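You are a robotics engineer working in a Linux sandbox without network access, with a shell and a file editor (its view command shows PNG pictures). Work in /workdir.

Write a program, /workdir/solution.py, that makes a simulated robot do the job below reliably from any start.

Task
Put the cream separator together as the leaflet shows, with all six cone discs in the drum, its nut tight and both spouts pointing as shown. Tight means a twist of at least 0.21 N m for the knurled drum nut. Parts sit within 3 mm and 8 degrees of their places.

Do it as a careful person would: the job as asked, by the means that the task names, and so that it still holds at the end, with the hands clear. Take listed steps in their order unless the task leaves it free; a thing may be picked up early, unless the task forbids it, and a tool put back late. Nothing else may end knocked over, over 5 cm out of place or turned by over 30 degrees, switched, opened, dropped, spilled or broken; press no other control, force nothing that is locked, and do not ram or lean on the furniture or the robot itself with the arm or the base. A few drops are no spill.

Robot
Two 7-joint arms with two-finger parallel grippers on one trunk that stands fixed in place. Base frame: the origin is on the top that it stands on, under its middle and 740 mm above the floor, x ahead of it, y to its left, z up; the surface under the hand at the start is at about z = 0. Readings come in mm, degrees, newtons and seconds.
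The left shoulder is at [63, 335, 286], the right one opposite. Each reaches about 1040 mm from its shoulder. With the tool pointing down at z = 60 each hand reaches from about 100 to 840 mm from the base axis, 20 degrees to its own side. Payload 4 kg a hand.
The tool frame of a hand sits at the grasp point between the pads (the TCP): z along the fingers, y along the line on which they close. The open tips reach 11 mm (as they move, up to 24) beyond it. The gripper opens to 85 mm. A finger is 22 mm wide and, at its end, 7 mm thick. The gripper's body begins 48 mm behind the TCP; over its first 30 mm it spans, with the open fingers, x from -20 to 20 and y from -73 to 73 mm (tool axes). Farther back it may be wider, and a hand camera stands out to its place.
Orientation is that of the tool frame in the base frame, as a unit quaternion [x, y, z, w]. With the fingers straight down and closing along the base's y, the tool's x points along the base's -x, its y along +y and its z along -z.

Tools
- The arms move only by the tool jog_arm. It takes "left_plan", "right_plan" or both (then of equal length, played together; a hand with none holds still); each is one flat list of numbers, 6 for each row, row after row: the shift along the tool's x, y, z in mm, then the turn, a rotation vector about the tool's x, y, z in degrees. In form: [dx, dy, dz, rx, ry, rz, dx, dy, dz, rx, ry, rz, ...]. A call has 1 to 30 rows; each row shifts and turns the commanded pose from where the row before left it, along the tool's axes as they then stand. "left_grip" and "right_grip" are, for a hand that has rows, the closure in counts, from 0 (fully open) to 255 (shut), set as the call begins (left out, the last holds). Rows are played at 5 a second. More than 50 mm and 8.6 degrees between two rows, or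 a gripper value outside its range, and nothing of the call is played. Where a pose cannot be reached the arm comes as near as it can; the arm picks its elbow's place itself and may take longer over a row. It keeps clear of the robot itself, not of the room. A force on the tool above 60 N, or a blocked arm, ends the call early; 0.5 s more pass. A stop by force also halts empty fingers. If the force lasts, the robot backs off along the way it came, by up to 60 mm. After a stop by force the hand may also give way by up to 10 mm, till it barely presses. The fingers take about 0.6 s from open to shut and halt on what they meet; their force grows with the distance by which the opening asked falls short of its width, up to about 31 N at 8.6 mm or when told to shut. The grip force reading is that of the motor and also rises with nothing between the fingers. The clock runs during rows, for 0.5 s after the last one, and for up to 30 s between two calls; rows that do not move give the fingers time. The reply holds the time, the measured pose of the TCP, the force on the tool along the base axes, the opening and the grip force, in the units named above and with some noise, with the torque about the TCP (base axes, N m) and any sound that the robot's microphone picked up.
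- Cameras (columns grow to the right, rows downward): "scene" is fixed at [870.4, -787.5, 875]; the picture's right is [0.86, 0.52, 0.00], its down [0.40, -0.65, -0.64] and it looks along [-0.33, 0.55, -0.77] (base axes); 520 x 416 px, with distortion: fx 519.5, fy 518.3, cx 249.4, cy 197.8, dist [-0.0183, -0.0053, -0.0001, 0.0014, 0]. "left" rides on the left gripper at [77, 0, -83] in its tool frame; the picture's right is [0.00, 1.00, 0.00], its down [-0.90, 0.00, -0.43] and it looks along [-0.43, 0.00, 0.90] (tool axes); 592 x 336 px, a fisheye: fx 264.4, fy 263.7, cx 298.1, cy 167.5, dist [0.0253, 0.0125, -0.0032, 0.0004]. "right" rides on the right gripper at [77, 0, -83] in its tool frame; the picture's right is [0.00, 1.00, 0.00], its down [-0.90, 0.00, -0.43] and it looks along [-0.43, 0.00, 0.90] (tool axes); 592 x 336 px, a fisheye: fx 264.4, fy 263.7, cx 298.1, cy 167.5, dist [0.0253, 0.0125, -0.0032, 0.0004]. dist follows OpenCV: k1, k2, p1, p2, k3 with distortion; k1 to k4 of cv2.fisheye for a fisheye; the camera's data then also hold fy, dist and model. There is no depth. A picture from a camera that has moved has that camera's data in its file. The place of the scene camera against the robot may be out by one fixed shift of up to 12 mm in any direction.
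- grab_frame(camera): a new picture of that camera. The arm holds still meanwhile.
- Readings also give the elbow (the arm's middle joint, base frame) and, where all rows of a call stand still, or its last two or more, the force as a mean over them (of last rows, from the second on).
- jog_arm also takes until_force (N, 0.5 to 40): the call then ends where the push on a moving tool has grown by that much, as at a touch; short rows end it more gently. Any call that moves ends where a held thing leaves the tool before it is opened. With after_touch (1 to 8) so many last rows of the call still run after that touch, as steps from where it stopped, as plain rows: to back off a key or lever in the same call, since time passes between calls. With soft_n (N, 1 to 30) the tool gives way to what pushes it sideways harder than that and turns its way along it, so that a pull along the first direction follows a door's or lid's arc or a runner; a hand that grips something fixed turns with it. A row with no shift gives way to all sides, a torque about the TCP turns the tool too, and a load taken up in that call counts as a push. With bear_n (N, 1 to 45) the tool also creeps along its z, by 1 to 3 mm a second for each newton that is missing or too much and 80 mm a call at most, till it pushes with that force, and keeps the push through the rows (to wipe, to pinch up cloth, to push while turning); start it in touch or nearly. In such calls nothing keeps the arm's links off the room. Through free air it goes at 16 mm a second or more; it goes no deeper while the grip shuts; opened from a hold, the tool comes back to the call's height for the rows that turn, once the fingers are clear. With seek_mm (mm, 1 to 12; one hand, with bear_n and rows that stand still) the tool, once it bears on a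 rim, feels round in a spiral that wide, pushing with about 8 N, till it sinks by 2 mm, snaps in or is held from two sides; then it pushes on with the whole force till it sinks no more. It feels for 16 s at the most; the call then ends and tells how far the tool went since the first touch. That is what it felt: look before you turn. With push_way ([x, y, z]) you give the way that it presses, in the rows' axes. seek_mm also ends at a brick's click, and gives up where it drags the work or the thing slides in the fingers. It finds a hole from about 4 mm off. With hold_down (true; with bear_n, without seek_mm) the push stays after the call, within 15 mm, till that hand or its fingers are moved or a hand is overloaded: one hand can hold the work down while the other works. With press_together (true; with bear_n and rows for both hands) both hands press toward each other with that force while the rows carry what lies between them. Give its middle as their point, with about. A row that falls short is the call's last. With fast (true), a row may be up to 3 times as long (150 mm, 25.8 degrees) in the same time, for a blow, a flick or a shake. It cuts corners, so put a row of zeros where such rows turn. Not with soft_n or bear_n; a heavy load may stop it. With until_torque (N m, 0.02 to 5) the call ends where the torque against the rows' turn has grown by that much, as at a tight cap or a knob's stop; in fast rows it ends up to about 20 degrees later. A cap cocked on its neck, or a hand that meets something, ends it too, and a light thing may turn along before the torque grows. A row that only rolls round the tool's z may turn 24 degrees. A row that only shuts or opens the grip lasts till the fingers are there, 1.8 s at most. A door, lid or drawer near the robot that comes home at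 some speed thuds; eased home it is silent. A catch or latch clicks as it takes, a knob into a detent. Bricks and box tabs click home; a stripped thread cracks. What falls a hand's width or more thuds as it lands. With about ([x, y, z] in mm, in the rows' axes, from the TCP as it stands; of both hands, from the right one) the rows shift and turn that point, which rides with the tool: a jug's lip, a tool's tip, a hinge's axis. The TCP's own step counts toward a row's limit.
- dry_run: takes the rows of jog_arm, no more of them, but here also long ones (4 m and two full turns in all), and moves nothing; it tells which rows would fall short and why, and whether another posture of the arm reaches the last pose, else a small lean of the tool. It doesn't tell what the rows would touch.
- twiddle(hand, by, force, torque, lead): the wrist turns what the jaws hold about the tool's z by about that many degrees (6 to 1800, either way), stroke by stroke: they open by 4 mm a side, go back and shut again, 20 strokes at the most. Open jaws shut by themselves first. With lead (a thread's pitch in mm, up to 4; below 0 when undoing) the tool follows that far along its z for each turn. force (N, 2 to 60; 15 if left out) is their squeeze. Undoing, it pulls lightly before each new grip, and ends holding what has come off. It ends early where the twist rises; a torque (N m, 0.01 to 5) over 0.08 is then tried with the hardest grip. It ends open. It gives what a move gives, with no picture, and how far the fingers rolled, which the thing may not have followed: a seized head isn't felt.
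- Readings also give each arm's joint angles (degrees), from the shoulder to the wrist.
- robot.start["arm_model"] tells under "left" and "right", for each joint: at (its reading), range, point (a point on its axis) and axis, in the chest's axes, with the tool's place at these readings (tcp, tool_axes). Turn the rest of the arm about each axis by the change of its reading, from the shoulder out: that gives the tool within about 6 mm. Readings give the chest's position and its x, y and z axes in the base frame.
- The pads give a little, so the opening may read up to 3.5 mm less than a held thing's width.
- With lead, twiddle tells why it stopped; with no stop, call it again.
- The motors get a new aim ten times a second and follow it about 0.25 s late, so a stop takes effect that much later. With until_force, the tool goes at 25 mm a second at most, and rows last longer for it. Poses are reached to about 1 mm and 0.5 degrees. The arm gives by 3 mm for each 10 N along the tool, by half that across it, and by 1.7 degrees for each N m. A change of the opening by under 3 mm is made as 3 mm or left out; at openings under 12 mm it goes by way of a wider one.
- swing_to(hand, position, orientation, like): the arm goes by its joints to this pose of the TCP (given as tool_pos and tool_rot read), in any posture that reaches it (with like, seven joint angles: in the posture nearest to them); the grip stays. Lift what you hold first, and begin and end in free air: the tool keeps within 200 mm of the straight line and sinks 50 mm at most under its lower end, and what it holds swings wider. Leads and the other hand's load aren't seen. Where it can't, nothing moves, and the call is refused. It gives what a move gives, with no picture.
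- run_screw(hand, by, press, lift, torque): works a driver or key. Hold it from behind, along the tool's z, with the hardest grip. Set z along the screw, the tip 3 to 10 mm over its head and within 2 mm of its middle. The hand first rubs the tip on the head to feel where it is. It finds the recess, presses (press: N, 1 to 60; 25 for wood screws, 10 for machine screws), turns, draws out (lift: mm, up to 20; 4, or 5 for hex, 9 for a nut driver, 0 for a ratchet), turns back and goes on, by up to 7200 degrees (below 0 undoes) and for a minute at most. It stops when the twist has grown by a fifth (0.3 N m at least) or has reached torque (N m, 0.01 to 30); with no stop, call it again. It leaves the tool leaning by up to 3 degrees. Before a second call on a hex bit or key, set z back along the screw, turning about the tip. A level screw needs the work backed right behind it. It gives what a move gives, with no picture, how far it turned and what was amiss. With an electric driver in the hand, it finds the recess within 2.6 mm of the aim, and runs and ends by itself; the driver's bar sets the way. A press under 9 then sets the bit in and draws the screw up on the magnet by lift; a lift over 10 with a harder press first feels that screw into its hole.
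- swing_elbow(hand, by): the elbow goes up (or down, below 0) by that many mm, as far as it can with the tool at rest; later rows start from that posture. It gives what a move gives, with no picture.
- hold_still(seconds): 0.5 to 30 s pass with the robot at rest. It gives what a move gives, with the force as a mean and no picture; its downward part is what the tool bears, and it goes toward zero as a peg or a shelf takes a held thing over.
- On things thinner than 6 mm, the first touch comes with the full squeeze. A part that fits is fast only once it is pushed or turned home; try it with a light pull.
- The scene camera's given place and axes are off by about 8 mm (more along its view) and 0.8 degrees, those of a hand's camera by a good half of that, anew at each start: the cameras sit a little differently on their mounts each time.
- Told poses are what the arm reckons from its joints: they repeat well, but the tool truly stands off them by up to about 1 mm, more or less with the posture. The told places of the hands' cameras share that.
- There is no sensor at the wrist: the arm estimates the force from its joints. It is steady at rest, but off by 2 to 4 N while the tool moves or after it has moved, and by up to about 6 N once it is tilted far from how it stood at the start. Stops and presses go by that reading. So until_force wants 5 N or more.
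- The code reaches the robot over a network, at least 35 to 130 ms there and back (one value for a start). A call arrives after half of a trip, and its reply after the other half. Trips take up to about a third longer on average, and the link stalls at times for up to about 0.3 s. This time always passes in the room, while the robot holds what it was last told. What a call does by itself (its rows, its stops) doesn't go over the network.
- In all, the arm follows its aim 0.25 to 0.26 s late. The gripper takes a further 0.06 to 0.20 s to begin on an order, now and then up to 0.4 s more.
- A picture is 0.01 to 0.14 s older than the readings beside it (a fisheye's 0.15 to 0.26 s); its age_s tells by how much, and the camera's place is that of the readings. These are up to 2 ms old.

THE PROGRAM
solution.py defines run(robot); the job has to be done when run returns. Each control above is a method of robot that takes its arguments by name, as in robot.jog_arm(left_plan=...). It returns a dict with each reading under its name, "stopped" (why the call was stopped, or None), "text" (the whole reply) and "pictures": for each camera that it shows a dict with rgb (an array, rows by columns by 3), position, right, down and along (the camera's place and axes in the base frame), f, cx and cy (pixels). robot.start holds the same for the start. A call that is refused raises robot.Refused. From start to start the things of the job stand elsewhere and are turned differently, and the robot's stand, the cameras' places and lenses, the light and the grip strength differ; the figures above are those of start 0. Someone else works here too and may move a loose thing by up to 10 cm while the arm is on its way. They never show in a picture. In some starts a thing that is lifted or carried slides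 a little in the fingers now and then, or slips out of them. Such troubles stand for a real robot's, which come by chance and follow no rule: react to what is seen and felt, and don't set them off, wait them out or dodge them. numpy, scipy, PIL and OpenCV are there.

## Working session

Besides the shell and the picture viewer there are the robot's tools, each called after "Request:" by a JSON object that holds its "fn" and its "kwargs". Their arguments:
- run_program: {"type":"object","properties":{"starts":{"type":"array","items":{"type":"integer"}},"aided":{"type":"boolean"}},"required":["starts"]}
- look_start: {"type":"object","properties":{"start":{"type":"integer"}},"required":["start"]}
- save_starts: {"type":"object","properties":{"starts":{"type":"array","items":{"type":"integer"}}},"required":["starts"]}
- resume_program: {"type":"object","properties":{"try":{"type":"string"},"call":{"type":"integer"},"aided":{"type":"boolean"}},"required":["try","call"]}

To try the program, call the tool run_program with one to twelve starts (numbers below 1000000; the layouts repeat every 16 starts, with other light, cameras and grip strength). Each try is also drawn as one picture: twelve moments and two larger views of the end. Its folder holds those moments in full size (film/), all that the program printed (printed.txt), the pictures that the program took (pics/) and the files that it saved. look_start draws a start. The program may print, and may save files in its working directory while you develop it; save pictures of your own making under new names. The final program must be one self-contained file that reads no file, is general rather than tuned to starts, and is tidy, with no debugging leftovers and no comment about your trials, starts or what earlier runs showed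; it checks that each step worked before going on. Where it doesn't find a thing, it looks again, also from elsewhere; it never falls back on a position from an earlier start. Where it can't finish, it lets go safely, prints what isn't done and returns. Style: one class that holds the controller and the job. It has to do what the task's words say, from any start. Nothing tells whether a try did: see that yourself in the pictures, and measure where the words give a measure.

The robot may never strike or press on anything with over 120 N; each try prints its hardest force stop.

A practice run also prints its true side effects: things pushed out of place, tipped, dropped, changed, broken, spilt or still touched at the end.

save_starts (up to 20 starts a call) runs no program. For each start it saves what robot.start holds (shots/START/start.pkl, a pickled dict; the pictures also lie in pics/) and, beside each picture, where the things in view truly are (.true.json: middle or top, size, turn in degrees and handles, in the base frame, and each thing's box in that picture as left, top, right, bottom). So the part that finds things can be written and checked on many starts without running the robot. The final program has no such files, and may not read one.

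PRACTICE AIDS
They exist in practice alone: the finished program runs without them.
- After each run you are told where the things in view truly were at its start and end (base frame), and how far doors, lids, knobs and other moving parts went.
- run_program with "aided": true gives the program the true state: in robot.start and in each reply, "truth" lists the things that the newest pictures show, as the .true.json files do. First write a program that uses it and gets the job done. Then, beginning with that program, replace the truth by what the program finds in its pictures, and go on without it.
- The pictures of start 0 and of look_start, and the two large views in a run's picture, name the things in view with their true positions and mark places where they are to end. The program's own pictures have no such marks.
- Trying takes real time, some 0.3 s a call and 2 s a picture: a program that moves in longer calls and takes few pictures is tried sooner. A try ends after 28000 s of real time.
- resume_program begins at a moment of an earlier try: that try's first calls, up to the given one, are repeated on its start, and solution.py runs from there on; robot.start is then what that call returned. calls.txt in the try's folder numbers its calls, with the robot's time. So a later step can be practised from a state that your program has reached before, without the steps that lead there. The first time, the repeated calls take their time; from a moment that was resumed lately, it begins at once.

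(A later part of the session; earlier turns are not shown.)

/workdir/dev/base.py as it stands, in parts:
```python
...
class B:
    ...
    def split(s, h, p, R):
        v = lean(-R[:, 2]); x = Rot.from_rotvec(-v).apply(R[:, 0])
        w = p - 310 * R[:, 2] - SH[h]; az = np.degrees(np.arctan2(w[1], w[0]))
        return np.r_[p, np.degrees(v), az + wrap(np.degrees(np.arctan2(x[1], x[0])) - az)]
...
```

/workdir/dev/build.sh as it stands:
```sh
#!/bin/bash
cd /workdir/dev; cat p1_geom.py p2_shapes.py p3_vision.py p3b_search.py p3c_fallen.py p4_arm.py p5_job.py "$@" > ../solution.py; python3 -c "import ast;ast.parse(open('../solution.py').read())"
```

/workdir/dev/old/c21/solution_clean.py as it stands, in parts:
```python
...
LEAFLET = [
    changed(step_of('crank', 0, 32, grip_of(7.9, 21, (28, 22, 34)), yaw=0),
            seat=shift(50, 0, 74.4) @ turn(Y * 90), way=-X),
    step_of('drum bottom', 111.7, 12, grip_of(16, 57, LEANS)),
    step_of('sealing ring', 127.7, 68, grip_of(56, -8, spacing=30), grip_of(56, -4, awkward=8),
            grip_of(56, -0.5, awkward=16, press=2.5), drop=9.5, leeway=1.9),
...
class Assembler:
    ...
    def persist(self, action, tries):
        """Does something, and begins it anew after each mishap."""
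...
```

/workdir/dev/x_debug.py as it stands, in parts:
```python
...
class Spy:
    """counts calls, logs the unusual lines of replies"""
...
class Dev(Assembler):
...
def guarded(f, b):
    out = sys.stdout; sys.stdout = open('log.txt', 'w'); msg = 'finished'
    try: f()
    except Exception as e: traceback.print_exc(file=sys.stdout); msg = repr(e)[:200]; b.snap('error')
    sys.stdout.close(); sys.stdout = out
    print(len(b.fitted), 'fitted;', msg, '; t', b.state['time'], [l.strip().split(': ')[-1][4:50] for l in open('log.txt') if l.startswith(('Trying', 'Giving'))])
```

```bash
cd /workdir; python3 - <<'E'
import glob,re,collections,numpy as np
logs=[f for f in sorted(glob.glob('runs/0[4-7]*_*/log.txt')) if f.split('/')[1][:3] in ('046','049','054','057','058','065','069','072')]
print(len(logs))
msg=collections.Counter(); per=collections.defaultdict(list); sc=collections.defaultdict(list)
for f in logs:
    run=f.split('/')[1]; cur=None; tries=collections.Counter()
    L=open(f).read().split('\n')
    for i,l in enumerate(L):
        m=re.match(r'-- (\d+) (.*)',l)
        if m: cur=(int(m[1]),m[2]); tries[cur]+=1
        if l.startswith('Trying'): msg[l[14:]]+=1
        if cur:
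            for key,pat in (('held',r'  held ([\d.]+)'),('stand',r'  stand ([\d.]+)'),('check',r'  check ([\d.]+)'),('loc',r'  fit [a-z ]+ ([\d.]+)')):
                m=re.match(pat,l)
                if m and (key!='loc' or L[i+1].startswith('  moved')): sc[key,cur[1]].append((float(m[1]),run))
    for k,n in tries.items(): per[k[1]].append((n,run))
for m,n in msg.most_common(): print(n,m)
for k,v in per.items(): print(k,sorted(v,reverse=True)[:5])
for k in sorted(sc): v=sorted(sc[k]); print(k,len(v),'med',v[len(v)//2][0],'low',[x for x,_ in v[:8]],v[0][1])
E
```

```text
96
42 the skim milk spout needed another grip.
32 the tap was not quite in its place.
15 the fingers did not close on the cone disc.
14 the crank needed another grip.
14 no hand can take the float as it lies.
9 the sealing ring was not quite in its place.
8 the sealing ring slid in the fingers.
6 the drum hood left the fingers.
5 the right arm was stopped on its way.
4 the drum bottom is no longer where it was.
4 the skim milk spout was not quite in its place.
4 the skim milk spout is no longer where it was.
3 the left arm was stopped on its way.
3 the cream spout is no longer where it was.
3 the drum nut left the fingers.
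3 the stand needed more room.
2 the drum nut did not come up.
2 the crank did not come up.
2 the skim milk spout left the fingers.
2 the cone disc left the fingers.
2 the float left the fingers.
2 the float is no longer where it was.
1 no hand can take the crank as it lies.
1 the fingers did not close on the skim milk spout.
1 the drum bottom did not come up.
1 the milk tank needed another grip.
1 the crank does not go home.
1 the float chamber left the fingers.
1 no hand can take the skim milk spout as it lies.
1 the cone disc needed another grip.
1 the milk tank left the fingers.
1 the cream spout did not come up.
1 the stand did not show past the crank.
1 the float chamber is no longer where it was.
1 the crank met something on its way down.
1 the crank left the fingers.
1 the stand has been moved.
crank [(14, '058_start186'), (4, '069_start266'), (2, '069_start269'), (2, '069_start263'), (2, '065_start237')]
drum bottom [(3, '049_start116'), (2, '072_start273'), (2, '069_start269'), (2, '054_start152'), (2, '049_start125')]
sealing ring [(10, '054_start151'), (4, '072_start273'), (2, '065_start230'), (2, '058_start189'), (2, '058_start182')]
cone disc [(5, '054_start151'), (4, '054_start151'), (4, '054_start151'), (4, '054_start151'), (3, '058_start174')]
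drum hood [(3, '058_start182'), (3, '054_start159'), (2, '069_start265'), (2, '054_start160'), (2, '049_start116')]
drum nut [(3, '058_start185'), (2, '058_start189'), (2, '054_start156'), (2, '049_start125'), (2, '046_start102')]
skim milk spout [(6, '049_start124'), (3, '072_start281'), (3, '058_start179'), (3, '054_start158'), (3, '046_start102')]
cream spout [(2, '069_start261'), (2, '065_start228'), (2, '058_start189'), (2, '049_start125'), (2, '049_start124')]
float chamber [(2, '069_start259'), (2, '054_start150'), (1, '072_start282'), (1, '072_start281'), (1, '072_start280')]
float [(14, '069_start269'), (2, '072_start276'), (2, '072_start275'), (2, '069_start270'), (2, '058_start174')]
milk tank [(3, '049_start121'), (2, '058_start185'), (2, '049_start124'), (1, '072_start282'), (1, '072_start281')]
tap [(5, '046_start105'), (5, '046_start102'), (4, '072_start279'), (3, '072_start271'), (3, '069_start265')]
('check', 'cone disc') 570 med 0.69 low [0.47, 0.48, 0.48, 0.5, 0.5, 0.54, 0.56, 0.57] 054_start151
('check', 'crank') 95 med 0.68 low [0.56, 0.6, 0.6, 0.6, 0.62, 0.62, 0.63, 0.63] 049_start125
('check', 'cream spout') 95 med 0.61 low [0.38, 0.38, 0.41, 0.42, 0.43, 0.44, 0.45, 0.45] 058_start180
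('check', 'drum bottom') 95 med 0.65 low [0.42, 0.45, 0.52, 0.55, 0.56, 0.56, 0.57, 0.57] 054_start154
('check', 'drum hood') 95 med 0.73 low [0.64, 0.64, 0.65, 0.65, 0.65, 0.65, 0.66, 0.67] 069_start262
('check', 'drum nut') 190 med 0.78 low [0.64, 0.66, 0.67, 0.68, 0.68, 0.68, 0.68, 0.69] 069_start266
('check', 'float') 94 med 0.65 low [0.55, 0.59, 0.59, 0.59, 0.6, 0.6, 0.6, 0.6] 057_start173
('check', 'float chamber') 95 med 0.6 low [0.38, 0.49, 0.52, 0.52, 0.52, 0.52, 0.53, 0.54] 072_start280
('check', 'milk tank') 94 med 0.74 low [0.62, 0.66, 0.68, 0.68, 0.68, 0.69, 0.69, 0.69] 065_start230
('check', 'sealing ring') 104 med 0.62 low [0.53, 0.53, 0.53, 0.53, 0.53, 0.54, 0.54, 0.55] 046_start107
('check', 'skim milk spout') 99 med 0.9 low [0.66, 0.68, 0.74, 0.76, 0.81, 0.82, 0.82, 0.84] 049_start124
('check', 'tap') 126 med 0.54 low [0.43, 0.47, 0.48, 0.49, 0.49, 0.49, 0.49, 0.49] 069_start268
('held', 'cone disc') 627 med 0.55 low [0.4, 0.42, 0.43, 0.43, 0.43, 0.43, 0.43, 0.44] 058_start174
('held', 'crank') 159 med 0.59 low [0.45, 0.47, 0.47, 0.48, 0.49, 0.5, 0.5, 0.51] 057_start178
('held', 'cream spout') 125 med 0.57 low [0.33, 0.34, 0.34, 0.35, 0.36, 0.36, 0.44, 0.46] 065_start227
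('held', 'drum bottom') 106 med 0.58 low [0.49, 0.49, 0.5, 0.5, 0.51, 0.51, 0.52, 0.52] 049_start116
('held', 'drum hood') 95 med 0.61 low [0.5, 0.51, 0.52, 0.53, 0.54, 0.54, 0.54, 0.55] 049_start125
('held', 'drum nut') 98 med 0.58 low [0.46, 0.47, 0.48, 0.48, 0.49, 0.49, 0.5, 0.52] 072_start274
('held', 'float') 97 med 0.58 low [0.51, 0.51, 0.51, 0.51, 0.52, 0.52, 0.52, 0.52] 049_start115
('held', 'float chamber') 138 med 0.53 low [0.44, 0.45, 0.46, 0.47, 0.47, 0.47, 0.48, 0.48] 072_start280
('held', 'milk tank') 186 med 0.64 low [0.46, 0.48, 0.48, 0.48, 0.48, 0.48, 0.48, 0.49] 046_start108
('held', 'sealing ring') 101 med 0.58 low [0.47, 0.48, 0.49, 0.49, 0.5, 0.51, 0.51, 0.51] 057_start173
('held', 'skim milk spout') 99 med 0.58 low [0.5, 0.51, 0.51, 0.52, 0.52, 0.52, 0.52, 0.52] 049_start115
('held', 'tap') 96 med 0.51 low [0.39, 0.41, 0.42, 0.42, 0.43, 0.43, 0.43, 0.43] 049_start125
('loc', 'cone disc') 590 med 0.86 low [0.5, 0.54, 0.55, 0.57, 0.57, 0.57, 0.58, 0.61] 054_start151
('loc', 'crank') 95 med 0.9 low [0.78, 0.81, 0.81, 0.82, 0.82, 0.83, 0.83, 0.83] 058_start179
('loc', 'cream spout') 94 med 0.72 low [0.62, 0.62, 0.63, 0.64, 0.65, 0.67, 0.67, 0.68] 046_start112
('loc', 'drum bottom') 92 med 0.8 low [0.57, 0.58, 0.6, 0.62, 0.63, 0.66, 0.66, 0.66] 072_start274
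('loc', 'drum hood') 96 med 0.77 low [0.64, 0.66, 0.67, 0.69, 0.69, 0.69, 0.69, 0.7] 054_start151
('loc', 'drum nut') 95 med 0.8 low [0.69, 0.7, 0.71, 0.72, 0.72, 0.72, 0.72, 0.73] 054_start151
('loc', 'float') 94 med 0.92 low [0.56, 0.57, 0.81, 0.82, 0.84, 0.85, 0.86, 0.86] 046_start111
('loc', 'float chamber') 101 med 0.72 low [0.47, 0.51, 0.52, 0.52, 0.53, 0.53, 0.53, 0.54] 046_start105
('loc', 'milk tank') 95 med 0.8 low [0.72, 0.72, 0.73, 0.73, 0.74, 0.74, 0.74, 0.75] 054_start160
('loc', 'sealing ring') 103 med 0.79 low [0.63, 0.63, 0.66, 0.67, 0.68, 0.68, 0.69, 0.69] 057_start173
('loc', 'skim milk spout') 139 med 0.77 low [0.51, 0.52, 0.63, 0.66, 0.67, 0.68, 0.7, 0.7] 054_start158
('loc', 'tap') 95 med 0.73 low [0.65, 0.65, 0.66, 0.67, 0.68, 0.68, 0.68, 0.69] 065_start230
('stand', 'cone disc') 1194 med 0.55 low [0.42, 0.42, 0.42, 0.42, 0.43, 0.43, 0.43, 0.43] 049_start125
('stand', 'crank') 262 med 0.63 low [0.0, 0.45, 0.46, 0.47, 0.48, 0.49, 0.5, 0.51] 065_start237
('stand', 'cream spout') 220 med 0.52 low [0.32, 0.32, 0.34, 0.35, 0.35, 0.38, 0.39, 0.39] 049_start125
('stand', 'drum bottom') 201 med 0.56 low [0.43, 0.46, 0.46, 0.48, 0.48, 0.48, 0.49, 0.49] 072_start281
('stand', 'drum hood') 190 med 0.54 low [0.45, 0.45, 0.46, 0.47, 0.47, 0.47, 0.47, 0.47] 049_start125
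('stand', 'drum nut') 287 med 0.55 low [0.41, 0.43, 0.44, 0.45, 0.45, 0.46, 0.46, 0.47] 049_start125
('stand', 'float') 191 med 0.53 low [0.4, 0.43, 0.46, 0.46, 0.46, 0.46, 0.47, 0.47] 054_start154
('stand', 'float chamber') 233 med 0.59 low [0.48, 0.48, 0.48, 0.49, 0.49, 0.5, 0.51, 0.51] 049_start124
('stand', 'milk tank') 279 med 0.53 low [0.4, 0.41, 0.42, 0.42, 0.43, 0.44, 0.44, 0.44] 049_start124
('stand', 'sealing ring') 215 med 0.55 low [0.37, 0.38, 0.38, 0.38, 0.39, 0.39, 0.39, 0.39] 054_start151
('stand', 'skim milk spout') 202 med 0.56 low [0.41, 0.42, 0.42, 0.42, 0.43, 0.43, 0.44, 0.44] 049_start125
('stand', 'tap') 254 med 0.66 low [0.46, 0.47, 0.52, 0.54, 0.56, 0.57, 0.57, 0.57] 065_start230
```

```bash
cd /workdir/dev; ./build.sh; awk 'length>100' ../solution.py; cp p*.py old/c21/; cp ../solution.py old/c21/solution_clean.py
```

```text
(no output)
```

Request:
{"fn": "run_program", "kwargs": {"starts": [295,296,297,298,299,300,301,302,303,304,305,306]}}

```text
start 295: the program ran to its end; ended at 655 s after 359 calls; force stops 0; side effects: none; picture: runs/076_start295/film.png
truly, at the start (base frame, mm): separator stand middle [520.0, -76.0, 62.0], turned 104.0 degrees; crank middle [442.0, 171.0, 21.0], turned 88.0 degrees; drum bottom middle [569.0, -479.0, 42.0], turned 50.0 degrees; sealing ring middle [507.0, -311.0, 24.0], turned 87.0 degrees; cone disc middle [662.0, -406.0, 29.0], turned 87.0 degrees; cone disc middle [667.0, -321.0, 29.0], turned 87.0 degrees; cone disc middle [672.0, -236.0, 29.0], turned 87.0 degrees; cone disc middle [582.0, -401.0, 29.0], turned 87.0 degrees; cone disc middle [587.0, -316.0, 29.0], turned 87.0 degrees; cone disc middle [592.0, -231.0, 29.0], turned 87.0 degrees; drum hood middle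 [356.0, 37.0, 25.0], turned 137.0 degrees; skim milk spout middle [652.0, 190.0, 44.0], turned 38.0 degrees; cream spout middle [547.0, 201.0, 31.0], turned 138.0 degrees; float chamber middle [654.0, 438.0, 27.0], turned 12.0 degrees; float middle [397.0, -291.0, 24.0], turned -55.0 degrees; milk tank middle [478.0, 401.0, 53.0], turned 86.0 degrees
truly, at the end (base frame, mm): separator stand middle [520.0, -76.0, 62.0], turned 104.0 degrees; crank middle [502.0, -5.0, 47.0], turned 104.0 degrees; skim milk spout middle [544.0, -94.0, 134.0], turned 105.0 degrees; cream spout middle [538.0, -68.0, 183.0], turned 105.0 degrees; float chamber middle [523.0, -86.0, 219.0], turned -45.0 degrees; milk tank middle [523.0, -86.0, 277.0], turned 12.0 degrees; tap rod middle [524.0, -85.0, 293.0], turned 103.0 degrees; separator leaflet middle [246.0, -366.0, 133.0], turned 88.0 degrees; left separator board middle [547.0, -314.0, 22.0], turned 87.0 degrees; right separator board middle [547.0, 258.0, 5.0], turned 88.0 degrees
The separator is put together.

start 296: the program ran to its end; ended at 696 s after 370 calls; force stops 0; side effects: none; picture: runs/076_start296/film.png
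truly, at the start (base frame, mm): separator stand middle [537.0, -175.0, 62.0], turned 83.0 degrees; crank middle [435.0, 71.0, 21.0], turned 86.0 degrees; drum bottom middle [422.0, -587.0, 42.0], turned 158.0 degrees; sealing ring middle [508.0, -410.0, 24.0], turned 88.0 degrees; cone disc middle [666.0, -499.0, 29.0], turned 88.0 degrees; cone disc middle [668.0, -414.0, 29.0], turned 88.0 degrees; cone disc middle [670.0, -329.0, 29.0], turned 88.0 degrees; cone disc middle [586.0, -497.0, 29.0], turned 88.0 degrees; cone disc middle [588.0, -412.0, 29.0], turned 88.0 degrees; cone disc middle [591.0, -327.0, 29.0], turned 88.0 degrees; drum hood middle [679.0, -78.0, 25.0], turned 128.0 degrees; skim milk spout middle [645.0, 82.0, 44.0], turned 36.0 degrees; cream spout middle [541.0, 96.0, 31.0], turned 136.0 degrees; float chamber middle [713.0, 323.0, 26.0], turned -91.0 degrees; float middle [505.0, -600.0, 14.0], turned -81.0 degrees; milk tank middle [503.0, 311.0, 53.0], turned -126.0 degrees
truly, at the end (base frame, mm): separator stand middle [537.0, -175.0, 62.0], turned 83.0 degrees; crank middle [545.0, -103.0, 47.0], turned 83.0 degrees; skim milk spout middle [553.0, -202.0, 134.0], turned 83.0 degrees; cream spout middle [556.0, -176.0, 183.0], turned 82.0 degrees; float chamber middle [535.0, -186.0, 219.0], turned -92.0 degrees; milk tank middle [535.0, -186.0, 277.0], turned 129.0 degrees; tap rod middle [536.0, -186.0, 293.0], turned 108.0 degrees; separator leaflet middle [250.0, -432.0, 133.0], turned 92.0 degrees; left separator board middle [548.0, -411.0, 22.0], turned 88.0 degrees; right separator board middle [543.0, 153.0, 5.0], turned 86.0 degrees
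Trying again: the skim milk spout needed another grip.
The separator is put together.

start 297: the program ran to its end; ended at 789 s after 412 calls; force stops 0; side effects: none; picture: runs/076_start297/film.png
truly, at the start (base frame, mm): separator stand middle [517.0, -174.0, 62.0], turned 96.0 degrees; crank middle [461.0, 62.0, 21.0], turned 89.0 degrees; drum bottom middle [497.0, -504.0, 52.0], turned 86.0 degrees; sealing ring middle [503.0, -419.0, 24.0], turned 86.0 degrees; cone disc middle [657.0, -515.0, 29.0], turned 86.0 degrees; cone disc middle [663.0, -430.0, 29.0], turned 86.0 degrees; cone disc middle [669.0, -346.0, 29.0], turned 86.0 degrees; cone disc middle [577.0, -510.0, 29.0], turned 86.0 degrees; cone disc middle [583.0, -425.0, 29.0], turned 86.0 degrees; cone disc middle [589.0, -340.0, 29.0], turned 86.0 degrees; drum hood middle [509.0, -335.0, 35.0], turned 86.0 degrees; skim milk spout middle [670.0, 87.0, 44.0], turned 39.0 degrees; cream spout middle [565.0, 94.0, 31.0], turned 139.0 degrees; float chamber middle [707.0, 335.0, 27.0], turned 86.0 degrees; float middle [417.0, -527.0, 24.0], turned -153.0 degrees; milk tank middle [560.0, 334.0, 49.0], turned 172.0 degrees
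truly, at the end (base frame, mm): separator stand middle [516.0, -174.0, 62.0], turned 95.0 degrees; crank middle [510.0, -102.0, 47.0], turned 95.0 degrees; skim milk spout middle [538.0, -197.0, 134.0], turned 95.0 degrees; cream spout middle [534.0, -170.0, 183.0], turned 96.0 degrees; float chamber middle [517.0, -186.0, 219.0], turned 53.0 degrees; milk tank middle [518.0, -187.0, 277.0], turned -179.0 degrees; tap rod middle [518.0, -186.0, 293.0], turned 108.0 degrees; left separator board middle [543.0, -422.0, 22.0], turned 86.0 degrees; separator leaflet middle [246.0, -433.0, 133.0], turned 90.0 degrees; right separator board middle [564.0, 151.0, 5.0], turned 89.0 degrees
Trying again: no hand can take the crank as it lies.
Trying again: the skim milk spout needed another grip.
Trying again: no hand can take the cream spout as it lies.
Trying again: the cream spout is no longer where it was.
The separator is put together.

start 298: the program ran to its end; ended at 767 s after 393 calls; force stops 0; side effects: none; picture: runs/076_start298/film.png
truly, at the start (base frame, mm): separator stand middle [520.0, -75.0, 62.0], turned 90.0 degrees; crank middle [429.0, 167.0, 21.0], turned 84.0 degrees; drum bottom middle [512.0, -469.0, 42.0], turned 102.0 degrees; sealing ring middle [502.0, -313.0, 24.0], turned 89.0 degrees; cone disc middle [661.0, -400.0, 29.0], turned 89.0 degrees; cone disc middle [662.0, -315.0, 29.0], turned 89.0 degrees; cone disc middle [664.0, -230.0, 29.0], turned 89.0 degrees; cone disc middle [581.0, -399.0, 29.0], turned 89.0 degrees; cone disc middle [582.0, -314.0, 29.0], turned 89.0 degrees; cone disc middle [584.0, -229.0, 29.0], turned 89.0 degrees; drum hood middle [676.0, -90.0, 25.0], turned 121.0 degrees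; skim milk spout middle [640.0, 173.0, 44.0], turned 34.0 degrees; cream spout middle [536.0, 190.0, 31.0], turned 134.0 degrees; float chamber middle [621.0, 381.0, 31.0], turned 175.0 degrees; float middle [597.0, -486.0, 14.0], turned 27.0 degrees; milk tank middle [468.0, 393.0, 53.0], turned -117.0 degrees
truly, at the end (base frame, mm): separator stand middle [520.0, -75.0, 62.0], turned 90.0 degrees; crank middle [521.0, -2.0, 47.0], turned 90.0 degrees; skim milk spout middle [538.0, -100.0, 134.0], turned 89.0 degrees; cream spout middle [538.0, -72.0, 183.0], turned 90.0 degrees; float chamber middle [519.0, -85.0, 219.0], turned 134.0 degrees; milk tank middle [520.0, -85.0, 277.0], turned 169.0 degrees; tap rod middle [520.0, -85.0, 293.0], turned 104.0 degrees; separator leaflet middle [245.0, -381.0, 133.0], turned 89.0 degrees; left separator board middle [542.0, -313.0, 22.0], turned 89.0 degrees; right separator board middle [540.0, 247.0, 5.0], turned 84.0 degrees
Trying again: the skim milk spout is no longer where it was.
Trying again: the float left the fingers.
The separator is put together.

start 299: the program ran to its end; ended at 685 s after 353 calls; force stops 0; side effects: none; picture: runs/076_start299/film.png
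truly, at the start (base frame, mm): separator stand middle [520.0, -75.0, 62.0], turned 90.0 degrees; crank middle [453.0, 138.0, 21.0], turned 93.0 degrees; drum bottom middle [545.0, -500.0, 42.0], turned 56.0 degrees; sealing ring middle [505.0, -320.0, 24.0], turned 90.0 degrees; cone disc middle [665.0, -405.0, 29.0], turned 90.0 degrees; cone disc middle [665.0, -320.0, 29.0], turned 90.0 degrees; cone disc middle [665.0, -235.0, 29.0], turned 90.0 degrees; cone disc middle [585.0, -405.0, 29.0], turned 90.0 degrees; cone disc middle [585.0, -320.0, 29.0], turned 90.0 degrees; cone disc middle [585.0, -235.0, 29.0], turned 90.0 degrees; drum hood middle [505.0, -235.0, 35.0], turned 90.0 degrees; skim milk spout middle [696.0, -84.0, 34.0], turned -133.0 degrees; cream spout middle [556.0, 176.0, 31.0], turned 143.0 degrees; float chamber middle [712.0, 272.0, 31.0], turned -62.0 degrees; float middle [429.0, -481.0, 14.0], turned 57.0 degrees; milk tank middle [509.0, 417.0, 48.0], turned 122.0 degrees
truly, at the end (base frame, mm): separator stand middle [520.0, -75.0, 62.0], turned 90.0 degrees; crank middle [521.0, -2.0, 47.0], turned 90.0 degrees; skim milk spout middle [539.0, -99.0, 134.0], turned 89.0 degrees; cream spout middle [539.0, -74.0, 183.0], turned 87.0 degrees; float chamber middle [520.0, -86.0, 219.0], turned -107.0 degrees; milk tank middle [519.0, -86.0, 277.0], turned 54.0 degrees; tap rod middle [520.0, -86.0, 293.0], turned 104.0 degrees; separator leaflet middle [263.0, -387.0, 133.0], turned 88.0 degrees; left separator board middle [545.0, -320.0, 22.0], turned 90.0 degrees; right separator board middle [551.0, 233.0, 5.0], turned 93.0 degrees
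The separator is put together.

start 300: the program ran to its end; ended at 651 s after 349 calls; force stops 0; side effects: none; picture: runs/076_start300/film.png
truly, at the start (base frame, mm): separator stand middle [529.0, 26.0, 62.0], turned 86.0 degrees; crank middle [430.0, 251.0, 21.0], turned 90.0 degrees; drum bottom middle [574.0, -398.0, 42.0], turned -52.0 degrees; sealing ring middle [505.0, -220.0, 24.0], turned 90.0 degrees; cone disc middle [665.0, -305.0, 29.0], turned 90.0 degrees; cone disc middle [665.0, -220.0, 29.0], turned 90.0 degrees; cone disc middle [665.0, -135.0, 29.0], turned 90.0 degrees; cone disc middle [585.0, -305.0, 29.0], turned 90.0 degrees; cone disc middle [585.0, -220.0, 29.0], turned 90.0 degrees; cone disc middle [585.0, -135.0, 29.0], turned 90.0 degrees; drum hood middle [364.0, 94.0, 25.0], turned 24.0 degrees; skim milk spout middle [639.0, 279.0, 44.0], turned 40.0 degrees; cream spout middle [534.0, 285.0, 31.0], turned 140.0 degrees; float chamber middle [680.0, 491.0, 28.0], turned -143.0 degrees; float middle [455.0, -382.0, 14.0], turned 14.0 degrees; milk tank middle [477.0, 480.0, 53.0], turned 8.0 degrees
truly, at the end (base frame, mm): separator stand middle [529.0, 26.0, 62.0], turned 86.0 degrees; crank middle [534.0, 98.0, 47.0], turned 86.0 degrees; skim milk spout middle [546.0, 0.0, 134.0], turned 86.0 degrees; cream spout middle [548.0, 27.0, 183.0], turned 86.0 degrees; float chamber middle [528.0, 15.0, 219.0], turned 167.0 degrees; milk tank middle [528.0, 14.0, 277.0], turned -60.0 degrees; tap rod middle [529.0, 15.0, 293.0], turned 100.0 degrees; right separator board middle [532.0, 342.0, 5.0], turned 90.0 degrees; separator leaflet middle [245.0, -240.0, 133.0], turned 98.0 degrees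; left separator board middle [545.0, -220.0, 22.0], turned 90.0 degrees
The separator is put together.

start 301: the program ran to its end; ended at 697 s after 375 calls; force stops 0; side effects: none; picture: runs/076_start301/film.png
truly, at the start (base frame, mm): separator stand middle [520.0, -175.0, 62.0], turned 90.0 degrees; crank middle [434.0, 34.0, 21.0], turned 92.0 degrees; drum bottom middle [513.0, -603.0, 42.0], turned -6.0 degrees; sealing ring middle [503.0, -447.0, 24.0], turned 96.0 degrees; cone disc middle [671.0, -515.0, 29.0], turned 96.0 degrees; cone disc middle [663.0, -430.0, 29.0], turned 96.0 degrees; cone disc middle [654.0, -345.0, 29.0], turned 96.0 degrees; cone disc middle [592.0, -523.0, 29.0], turned 96.0 degrees; cone disc middle [583.0, -438.0, 29.0], turned 96.0 degrees; cone disc middle [574.0, -354.0, 29.0], turned 96.0 degrees; drum hood middle [686.0, -139.0, 25.0], turned -30.0 degrees; skim milk spout middle [642.0, 68.0, 44.0], turned 42.0 degrees; cream spout middle [537.0, 71.0, 31.0], turned 142.0 degrees; float chamber middle [682.0, 230.0, 31.0], turned 77.0 degrees; float middle [649.0, -255.0, 14.0], turned -116.0 degrees; milk tank middle [383.0, 281.0, 49.0], turned -129.0 degrees
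truly, at the end (base frame, mm): separator stand middle [520.0, -175.0, 62.0], turned 90.0 degrees; crank middle [520.0, -102.0, 47.0], turned 90.0 degrees; skim milk spout middle [539.0, -199.0, 134.0], turned 89.0 degrees; cream spout middle [539.0, -173.0, 183.0], turned 90.0 degrees; float chamber middle [520.0, -185.0, 219.0], turned 11.0 degrees; float middle [519.0, -186.0, 224.0], turned -142.0 degrees; milk tank middle [520.0, -185.0, 277.0], turned -110.0 degrees; tap rod middle [520.0, -185.0, 293.0], turned 124.0 degrees; left separator board middle [543.0, -442.0, 22.0], turned 96.0 degrees; separator leaflet middle [241.0, -479.0, 133.0], turned 91.0 degrees; right separator board middle [533.0, 128.0, 5.0], turned 92.0 degrees
Trying again: the skim milk spout needed another grip.
The separator is put together.

start 302: the program ran to its end; ended at 872 s after 437 calls; force stops 0; side effects: none; picture: runs/076_start302/film.png
truly, at the start (base frame, mm): separator stand middle [518.0, -127.0, 62.0], turned 96.0 degrees; crank middle [435.0, 108.0, 21.0], turned 83.0 degrees; drum bottom middle [626.0, -534.0, 42.0], turned -5.0 degrees; sealing ring middle [502.0, -350.0, 24.0], turned 89.0 degrees; cone disc middle [661.0, -436.0, 29.0], turned 89.0 degrees; cone disc middle [662.0, -351.0, 29.0], turned 89.0 degrees; cone disc middle [663.0, -266.0, 29.0], turned 89.0 degrees; cone disc middle [581.0, -436.0, 29.0], turned 89.0 degrees; cone disc middle [582.0, -351.0, 29.0], turned 89.0 degrees; cone disc middle [583.0, -266.0, 29.0], turned 89.0 degrees; drum hood middle [655.0, -55.0, 25.0], turned 144.0 degrees; skim milk spout middle [646.0, 112.0, 44.0], turned 33.0 degrees; cream spout middle [543.0, 130.0, 31.0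], turned 133.0 degrees; float chamber middle [627.0, 319.0, 31.0], turned -99.0 degrees; float middle [437.0, -549.0, 14.0], turned -179.0 degrees; milk tank middle [446.0, 362.0, 51.0], turned -58.0 degrees
truly, at the end (base frame, mm): separator stand middle [518.0, -127.0, 62.0], turned 96.0 degrees; crank middle [511.0, -54.0, 47.0], turned 96.0 degrees; skim milk spout middle [539.0, -149.0, 134.0], turned 96.0 degrees; cream spout middle [536.0, -123.0, 183.0], turned 95.0 degrees; float chamber middle [518.0, -137.0, 219.0], turned -113.0 degrees; milk tank middle [519.0, -137.0, 277.0], turned -78.0 degrees; tap rod middle [519.0, -137.0, 293.0], turned 99.0 degrees; separator leaflet middle [244.0, -384.0, 133.0], turned 88.0 degrees; left separator board middle [542.0, -350.0, 22.0], turned 89.0 degrees; right separator board middle [547.0, 187.0, 5.0], turned 83.0 degrees
Trying again: the skim milk spout left the fingers.
Trying again: the skim milk spout needed another grip.
Trying again: the skim milk spout left the fingers.
The separator is put together.

start 303: the program ran to its end; ended at 989 s after 474 calls; force stops 0; side effects: none; picture: runs/076_start303/film.png
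truly, at the start (base frame, mm): separator stand middle [530.0, -77.0, 62.0], turned 91.0 degrees; crank middle [442.0, 132.0, 21.0], turned 91.0 degrees; drum bottom middle [680.0, -448.0, 42.0], turned -178.0 degrees; sealing ring middle [509.0, -300.0, 24.0], turned 93.0 degrees; cone disc middle [673.0, -377.0, 29.0], turned 93.0 degrees; cone disc middle [669.0, -292.0, 29.0], turned 93.0 degrees; cone disc middle [665.0, -207.0, 29.0], turned 93.0 degrees; cone disc middle [593.0, -381.0, 29.0], turned 93.0 degrees; cone disc middle [589.0, -296.0, 29.0], turned 93.0 degrees; cone disc middle [585.0, -211.0, 29.0], turned 93.0 degrees; drum hood middle [505.0, -215.0, 35.0], turned 93.0 degrees; skim milk spout middle [650.0, 165.0, 44.0], turned 41.0 degrees; cream spout middle [545.0, 168.0, 31.0], turned 141.0 degrees; float chamber middle [650.0, 352.0, 31.0], turned 23.0 degrees; float middle [357.0, 18.0, 14.0], turned -101.0 degrees; milk tank middle [487.0, 412.0, 48.0], turned -103.0 degrees
truly, at the end (base frame, mm): separator stand middle [530.0, -77.0, 62.0], turned 91.0 degrees; crank middle [529.0, -4.0, 47.0], turned 91.0 degrees; skim milk spout middle [549.0, -102.0, 134.0], turned 91.0 degrees; cream spout middle [549.0, -74.0, 183.0], turned 90.0 degrees; float chamber middle [530.0, -88.0, 219.0], turned -19.0 degrees; milk tank middle [530.0, -89.0, 277.0], turned -175.0 degrees; tap rod middle [530.0, -88.0, 293.0], turned 103.0 degrees; separator leaflet middle [256.0, -348.0, 133.0], turned 87.0 degrees; left separator board middle [549.0, -298.0, 22.0], turned 93.0 degrees; right separator board middle [541.0, 225.0, 5.0], turned 91.0 degrees
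Trying again: the drum bottom left the fingers.
Trying again: the cone disc is no longer where it was.
Trying again: the cone disc needed another grip.
Trying again: the drum hood left the fingers.
Trying again: the cream spout left the fingers.
The separator is put together.

start 304: the program ran to its end; ended at 751 s after 393 calls; force stops 0; side effects: none; picture: runs/076_start304/film.png
truly, at the start (base frame, mm): separator stand middle [526.0, -179.0, 62.0], turned 91.0 degrees; crank middle [452.0, 44.0, 21.0], turned 87.0 degrees; drum bottom middle [411.0, -549.0, 42.0], turned 146.0 degrees; sealing ring middle [500.0, -405.0, 24.0], turned 91.0 degrees; cone disc middle [661.0, -488.0, 29.0], turned 91.0 degrees; cone disc middle [660.0, -403.0, 29.0], turned 91.0 degrees; cone disc middle [659.0, -318.0, 29.0], turned 91.0 degrees; cone disc middle [581.0, -489.0, 29.0], turned 91.0 degrees; cone disc middle [580.0, -404.0, 29.0], turned 91.0 degrees; cone disc middle [579.0, -319.0, 29.0], turned 91.0 degrees; drum hood middle [676.0, -172.0, 25.0], turned 36.0 degrees; skim milk spout middle [662.0, 62.0, 44.0], turned 37.0 degrees; cream spout middle [558.0, 73.0, 31.0], turned 137.0 degrees; float chamber middle [665.0, 268.0, 31.0], turned 156.0 degrees; float middle [494.0, -491.0, 24.0], turned 74.0 degrees; milk tank middle [460.0, 302.0, 51.0], turned -130.0 degrees
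truly, at the end (base frame, mm): separator stand middle [526.0, -179.0, 62.0], turned 91.0 degrees; crank middle [525.0, -106.0, 47.0], turned 91.0 degrees; skim milk spout middle [546.0, -203.0, 134.0], turned 91.0 degrees; cream spout middle [545.0, -176.0, 183.0], turned 91.0 degrees; float chamber middle [527.0, -190.0, 219.0], turned 76.0 degrees; milk tank middle [527.0, -190.0, 277.0], turned 123.0 degrees; tap rod middle [528.0, -189.0, 293.0], turned 108.0 degrees; left separator board middle [540.0, -405.0, 22.0], turned 91.0 degrees; separator leaflet middle [245.0, -414.0, 133.0], turned 93.0 degrees; right separator board middle [558.0, 130.0, 5.0], turned 87.0 degrees
Trying again: the drum nut left the fingers.
Trying again: the skim milk spout needed another grip.
The separator is put together.

start 305: the program ran to its end; ended at 676 s after 352 calls; force stops 0; side effects: none; picture: runs/076_start305/film.png
truly, at the start (base frame, mm): separator stand middle [550.0, -74.0, 62.0], turned 89.0 degrees; crank middle [422.0, 150.0, 21.0], turned 90.0 degrees; drum bottom middle [558.0, -480.0, 42.0], turned -127.0 degrees; sealing ring middle [523.0, -315.0, 24.0], turned 90.0 degrees; cone disc middle [683.0, -401.0, 29.0], turned 90.0 degrees; cone disc middle [683.0, -316.0, 29.0], turned 90.0 degrees; cone disc middle [684.0, -231.0, 29.0], turned 90.0 degrees; cone disc middle [603.0, -400.0, 29.0], turned 90.0 degrees; cone disc middle [603.0, -315.0, 29.0], turned 90.0 degrees; cone disc middle [604.0, -230.0, 29.0], turned 90.0 degrees; drum hood middle [696.0, -22.0, 25.0], turned 45.0 degrees; skim milk spout middle [631.0, 178.0, 44.0], turned 40.0 degrees; cream spout middle [526.0, 184.0, 31.0], turned 140.0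 degrees; float chamber middle [601.0, 351.0, 31.0], turned -105.0 degrees; float middle [415.0, -364.0, 24.0], turned -144.0 degrees; milk tank middle [367.0, 368.0, 50.0], turned 2.0 degrees
truly, at the end (base frame, mm): separator stand middle [551.0, -74.0, 62.0], turned 89.0 degrees; crank middle [552.0, -1.0, 47.0], turned 89.0 degrees; skim milk spout middle [569.0, -98.0, 134.0], turned 89.0 degrees; cream spout middle [570.0, -73.0, 183.0], turned 89.0 degrees; float chamber middle [551.0, -85.0, 219.0], turned -161.0 degrees; milk tank middle [552.0, -85.0, 277.0], turned -24.0 degrees; tap rod middle [552.0, -85.0, 293.0], turned 102.0 degrees; separator leaflet middle [238.0, -359.0, 133.0], turned 91.0 degrees; left separator board middle [563.0, -315.0, 22.0], turned 90.0 degrees; right separator board middle [524.0, 241.0, 5.0], turned 90.0 degrees
The separator is put together.

start 306: the program ran to its end; ended at 853 s after 424 calls; force stops 0; side effects: none; picture: runs/076_start306/film.png
truly, at the start (base frame, mm): separator stand middle [520.0, -175.0, 62.0], turned 90.0 degrees; crank middle [421.0, 56.0, 21.0], turned 80.0 degrees; drum bottom middle [496.0, -570.0, 44.0], turned -130.0 degrees; sealing ring middle [505.0, -420.0, 24.0], turned 90.0 degrees; cone disc middle [665.0, -505.0, 29.0], turned 90.0 degrees; cone disc middle [665.0, -420.0, 29.0], turned 90.0 degrees; cone disc middle [665.0, -335.0, 29.0], turned 90.0 degrees; cone disc middle [585.0, -505.0, 29.0], turned 90.0 degrees; cone disc middle [585.0, -420.0, 29.0], turned 90.0 degrees; cone disc middle [585.0, -335.0, 29.0], turned 90.0 degrees; drum hood middle [422.0, -446.0, 35.0], turned 23.0 degrees; skim milk spout middle [632.0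, 48.0, 44.0], turned 30.0 degrees; cream spout middle [529.0, 72.0, 31.0], turned 130.0 degrees; float chamber middle [700.0, 283.0, 27.0], turned 91.0 degrees; float middle [588.0, -604.0, 14.0], turned 74.0 degrees; milk tank middle [483.0, 271.0, 53.0], turned 172.0 degrees
truly, at the end (base frame, mm): separator stand middle [520.0, -175.0, 62.0], turned 90.0 degrees; crank middle [520.0, -102.0, 47.0], turned 90.0 degrees; skim milk spout middle [539.0, -200.0, 134.0], turned 90.0 degrees; cream spout middle [539.0, -173.0, 183.0], turned 90.0 degrees; float chamber middle [520.0, -187.0, 219.0], turned 75.0 degrees; float middle [521.0, -187.0, 224.0], turned 122.0 degrees; milk tank middle [520.0, -186.0, 277.0], turned 172.0 degrees; tap rod middle [521.0, -186.0, 293.0], turned 107.0 degrees; separator leaflet middle [271.0, -413.0, 133.0], turned 89.0 degrees; left separator board middle [545.0, -420.0, 22.0], turned 90.0 degrees; right separator board middle [537.0, 128.0, 5.0], turned 80.0 degrees
Trying again: no hand can take the crank as it lies.
Trying again: the cream spout is no longer where it was.
Trying again: the tap was not quite in its place.
The separator is put together.
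```

```bash
cd /workdir/dev
cat > r_sur.py <<'E'
def run(robot):
    b = Dev(Spy(robot))
    def go():
        b.persist(b.survey, 4); b.persist(functools.partial(b.fit, LEAFLET[0]), 14)
    guarded(go, b)
E
./build.sh x_debug.py r_sur.py; sed -n 28,60p ../runs/076_start297/calls.txt | tr '\n' ';'; echo; sed -n 28,60p ../runs/076_start306/calls.txt | tr '\n' ';'
```

```text
28 62.0 s jog_arm;29 62.0 s grab_frame;30 98.4 s jog_arm;31 100.8 s swing_elbow;32 100.8 s grab_frame;33 104.6 s jog_arm;34 104.7 s grab_frame;35 108.4 s jog_arm;36 108.5 s grab_frame;37 120.6 s jog_arm;38 121.3 s jog_arm;39 121.3 s grab_frame;40 125.1 s jog_arm;41 125.2 s grab_frame;42 129.0 s jog_arm;43 129.0 s grab_frame;44 136.1 s jog_arm;45 136.2 s grab_frame;46 137.0 s jog_arm;47 139.1 s jog_arm;48 140.2 s jog_arm;49 141.2 s jog_arm;50 145.2 s jog_arm;51 147.2 s swing_elbow;52 152.8 s jog_arm;53 152.8 s grab_frame;54 154.4 s jog_arm;55 156.7 s jog_arm;56 157.7 s jog_arm;57 158.8 s jog_arm;58 158.9 s grab_frame;59 164.2 s jog_arm;60 165.8 s jog_arm;
28 65.0 s jog_arm;29 65.2 s grab_frame;30 99.0 s jog_arm;31 101.7 s jog_arm;32 101.8 s grab_frame;33 105.0 s jog_arm;34 105.1 s grab_frame;35 109.3 s jog_arm;36 114.1 s jog_arm;37 116.6 s swing_elbow;38 116.7 s grab_frame;39 120.6 s jog_arm;40 120.7 s grab_frame;41 124.6 s jog_arm;42 124.7 s grab_frame;43 136.7 s jog_arm;44 137.5 s jog_arm;45 137.7 s grab_frame;46 141.5 s jog_arm;47 141.6 s grab_frame;48 145.5 s jog_arm;49 145.6 s grab_frame;50 152.9 s jog_arm;51 153.0 s grab_frame;52 153.9 s jog_arm;53 156.1 s jog_arm;54 157.3 s jog_arm;55 158.3 s jog_arm;56 163.4 s jog_arm;57 165.6 s swing_elbow;58 171.2 s jog_arm;59 171.4 s grab_frame;60 173.0 s jog_arm;
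```

Request:
{"fn": "run_program", "kwargs": {"starts": [297,306]}}

```text
start 297: the program ran to its end; ended at 230 s after 100 calls; force stops 0; side effects: none; picture: runs/077_start297/film.png
truly, at the start (base frame, mm): separator stand middle [517.0, -174.0, 62.0], turned 96.0 degrees; crank middle [461.0, 62.0, 21.0], turned 89.0 degrees; drum bottom middle [497.0, -504.0, 52.0], turned 86.0 degrees; sealing ring middle [503.0, -419.0, 24.0], turned 86.0 degrees; cone disc middle [657.0, -515.0, 29.0], turned 86.0 degrees; cone disc middle [663.0, -430.0, 29.0], turned 86.0 degrees; cone disc middle [669.0, -346.0, 29.0], turned 86.0 degrees; cone disc middle [577.0, -510.0, 29.0], turned 86.0 degrees; cone disc middle [583.0, -425.0, 29.0], turned 86.0 degrees; cone disc middle [589.0, -340.0, 29.0], turned 86.0 degrees; drum hood middle [509.0, -335.0, 35.0], turned 86.0 degrees; skim milk spout middle [670.0, 87.0, 44.0], turned 39.0 degrees; cream spout middle [565.0, 94.0, 31.0], turned 139.0 degrees; float chamber middle [707.0, 335.0, 27.0], turned 86.0 degrees; float middle [417.0, -527.0, 24.0], turned -153.0 degrees; milk tank middle [560.0, 334.0, 49.0], turned 172.0 degrees
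truly, at the end (base frame, mm): separator stand middle [517.0, -174.0, 62.0], turned 96.0 degrees; crank middle [510.0, -102.0, 47.0], turned 96.0 degrees; drum bottom middle [497.0, -504.0, 52.0], turned 86.0 degrees; sealing ring middle [503.0, -419.0, 24.0], turned 86.0 degrees; cone disc middle [657.0, -515.0, 29.0], turned 86.0 degrees; cone disc middle [663.0, -430.0, 29.0], turned 86.0 degrees; cone disc middle [669.0, -346.0, 29.0], turned 86.0 degrees; cone disc middle [577.0, -510.0, 29.0], turned 86.0 degrees; cone disc middle [583.0, -425.0, 29.0], turned 86.0 degrees; cone disc middle [589.0, -340.0, 29.0], turned 86.0 degrees; drum hood middle [509.0, -335.0, 35.0], turned 86.0 degrees; skim milk spout middle [670.0, 87.0, 44.0], turned 39.0 degrees; cream spout middle [565.0, 94.0, 31.0], turned 139.0 degrees; float chamber middle [707.0, 335.0, 27.0], turned 86.0 degrees; float middle [417.0, -527.0, 24.0], turned -153.0 degrees; milk tank middle [560.0, 334.0, 49.0], turned 172.0 degrees
1 fitted; finished ; t 230.1 ['crank did not come up.', 'crank left the fingers.']

start 306: the program ran to its end; ended at 145 s after 57 calls; force stops 0; side effects: none; picture: runs/077_start306/film.png
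truly, at the start (base frame, mm): separator stand middle [520.0, -175.0, 62.0], turned 90.0 degrees; crank middle [421.0, 56.0, 21.0], turned 80.0 degrees; drum bottom middle [496.0, -570.0, 44.0], turned -130.0 degrees; sealing ring middle [505.0, -420.0, 24.0], turned 90.0 degrees; cone disc middle [665.0, -505.0, 29.0], turned 90.0 degrees; cone disc middle [665.0, -420.0, 29.0], turned 90.0 degrees; cone disc middle [665.0, -335.0, 29.0], turned 90.0 degrees; cone disc middle [585.0, -505.0, 29.0], turned 90.0 degrees; cone disc middle [585.0, -420.0, 29.0], turned 90.0 degrees; cone disc middle [585.0, -335.0, 29.0], turned 90.0 degrees; drum hood middle [422.0, -446.0, 35.0], turned 23.0 degrees; skim milk spout middle [632.0, 48.0, 44.0], turned 30.0 degrees; cream spout middle [529.0, 72.0, 31.0], turned 130.0 degrees; float chamber middle [700.0, 283.0, 27.0], turned 91.0 degrees; float middle [588.0, -604.0, 14.0], turned 74.0 degrees; milk tank middle [483.0, 271.0, 53.0], turned 172.0 degrees
truly, at the end (base frame, mm): separator stand middle [520.0, -175.0, 62.0], turned 90.0 degrees; crank middle [520.0, -102.0, 47.0], turned 90.0 degrees; drum bottom middle [496.0, -570.0, 44.0], turned -130.0 degrees; sealing ring middle [505.0, -420.0, 24.0], turned 90.0 degrees; cone disc middle [665.0, -505.0, 29.0], turned 90.0 degrees; cone disc middle [665.0, -420.0, 29.0], turned 90.0 degrees; cone disc middle [665.0, -335.0, 29.0], turned 90.0 degrees; cone disc middle [585.0, -505.0, 29.0], turned 90.0 degrees; cone disc middle [585.0, -420.0, 29.0], turned 90.0 degrees; cone disc middle [585.0, -335.0, 29.0], turned 90.0 degrees; drum hood middle [422.0, -446.0, 35.0], turned 23.0 degrees; skim milk spout middle [632.0, 48.0, 44.0], turned 30.0 degrees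; cream spout middle [529.0, 72.0, 31.0], turned 130.0 degrees; float chamber middle [700.0, 283.0, 27.0], turned 91.0 degrees; float middle [588.0, -604.0, 14.0], turned 74.0 degrees; milk tank middle [483.0, 271.0, 53.0], turned 172.0 degrees
1 fitted; finished ; t 144.3 []
```

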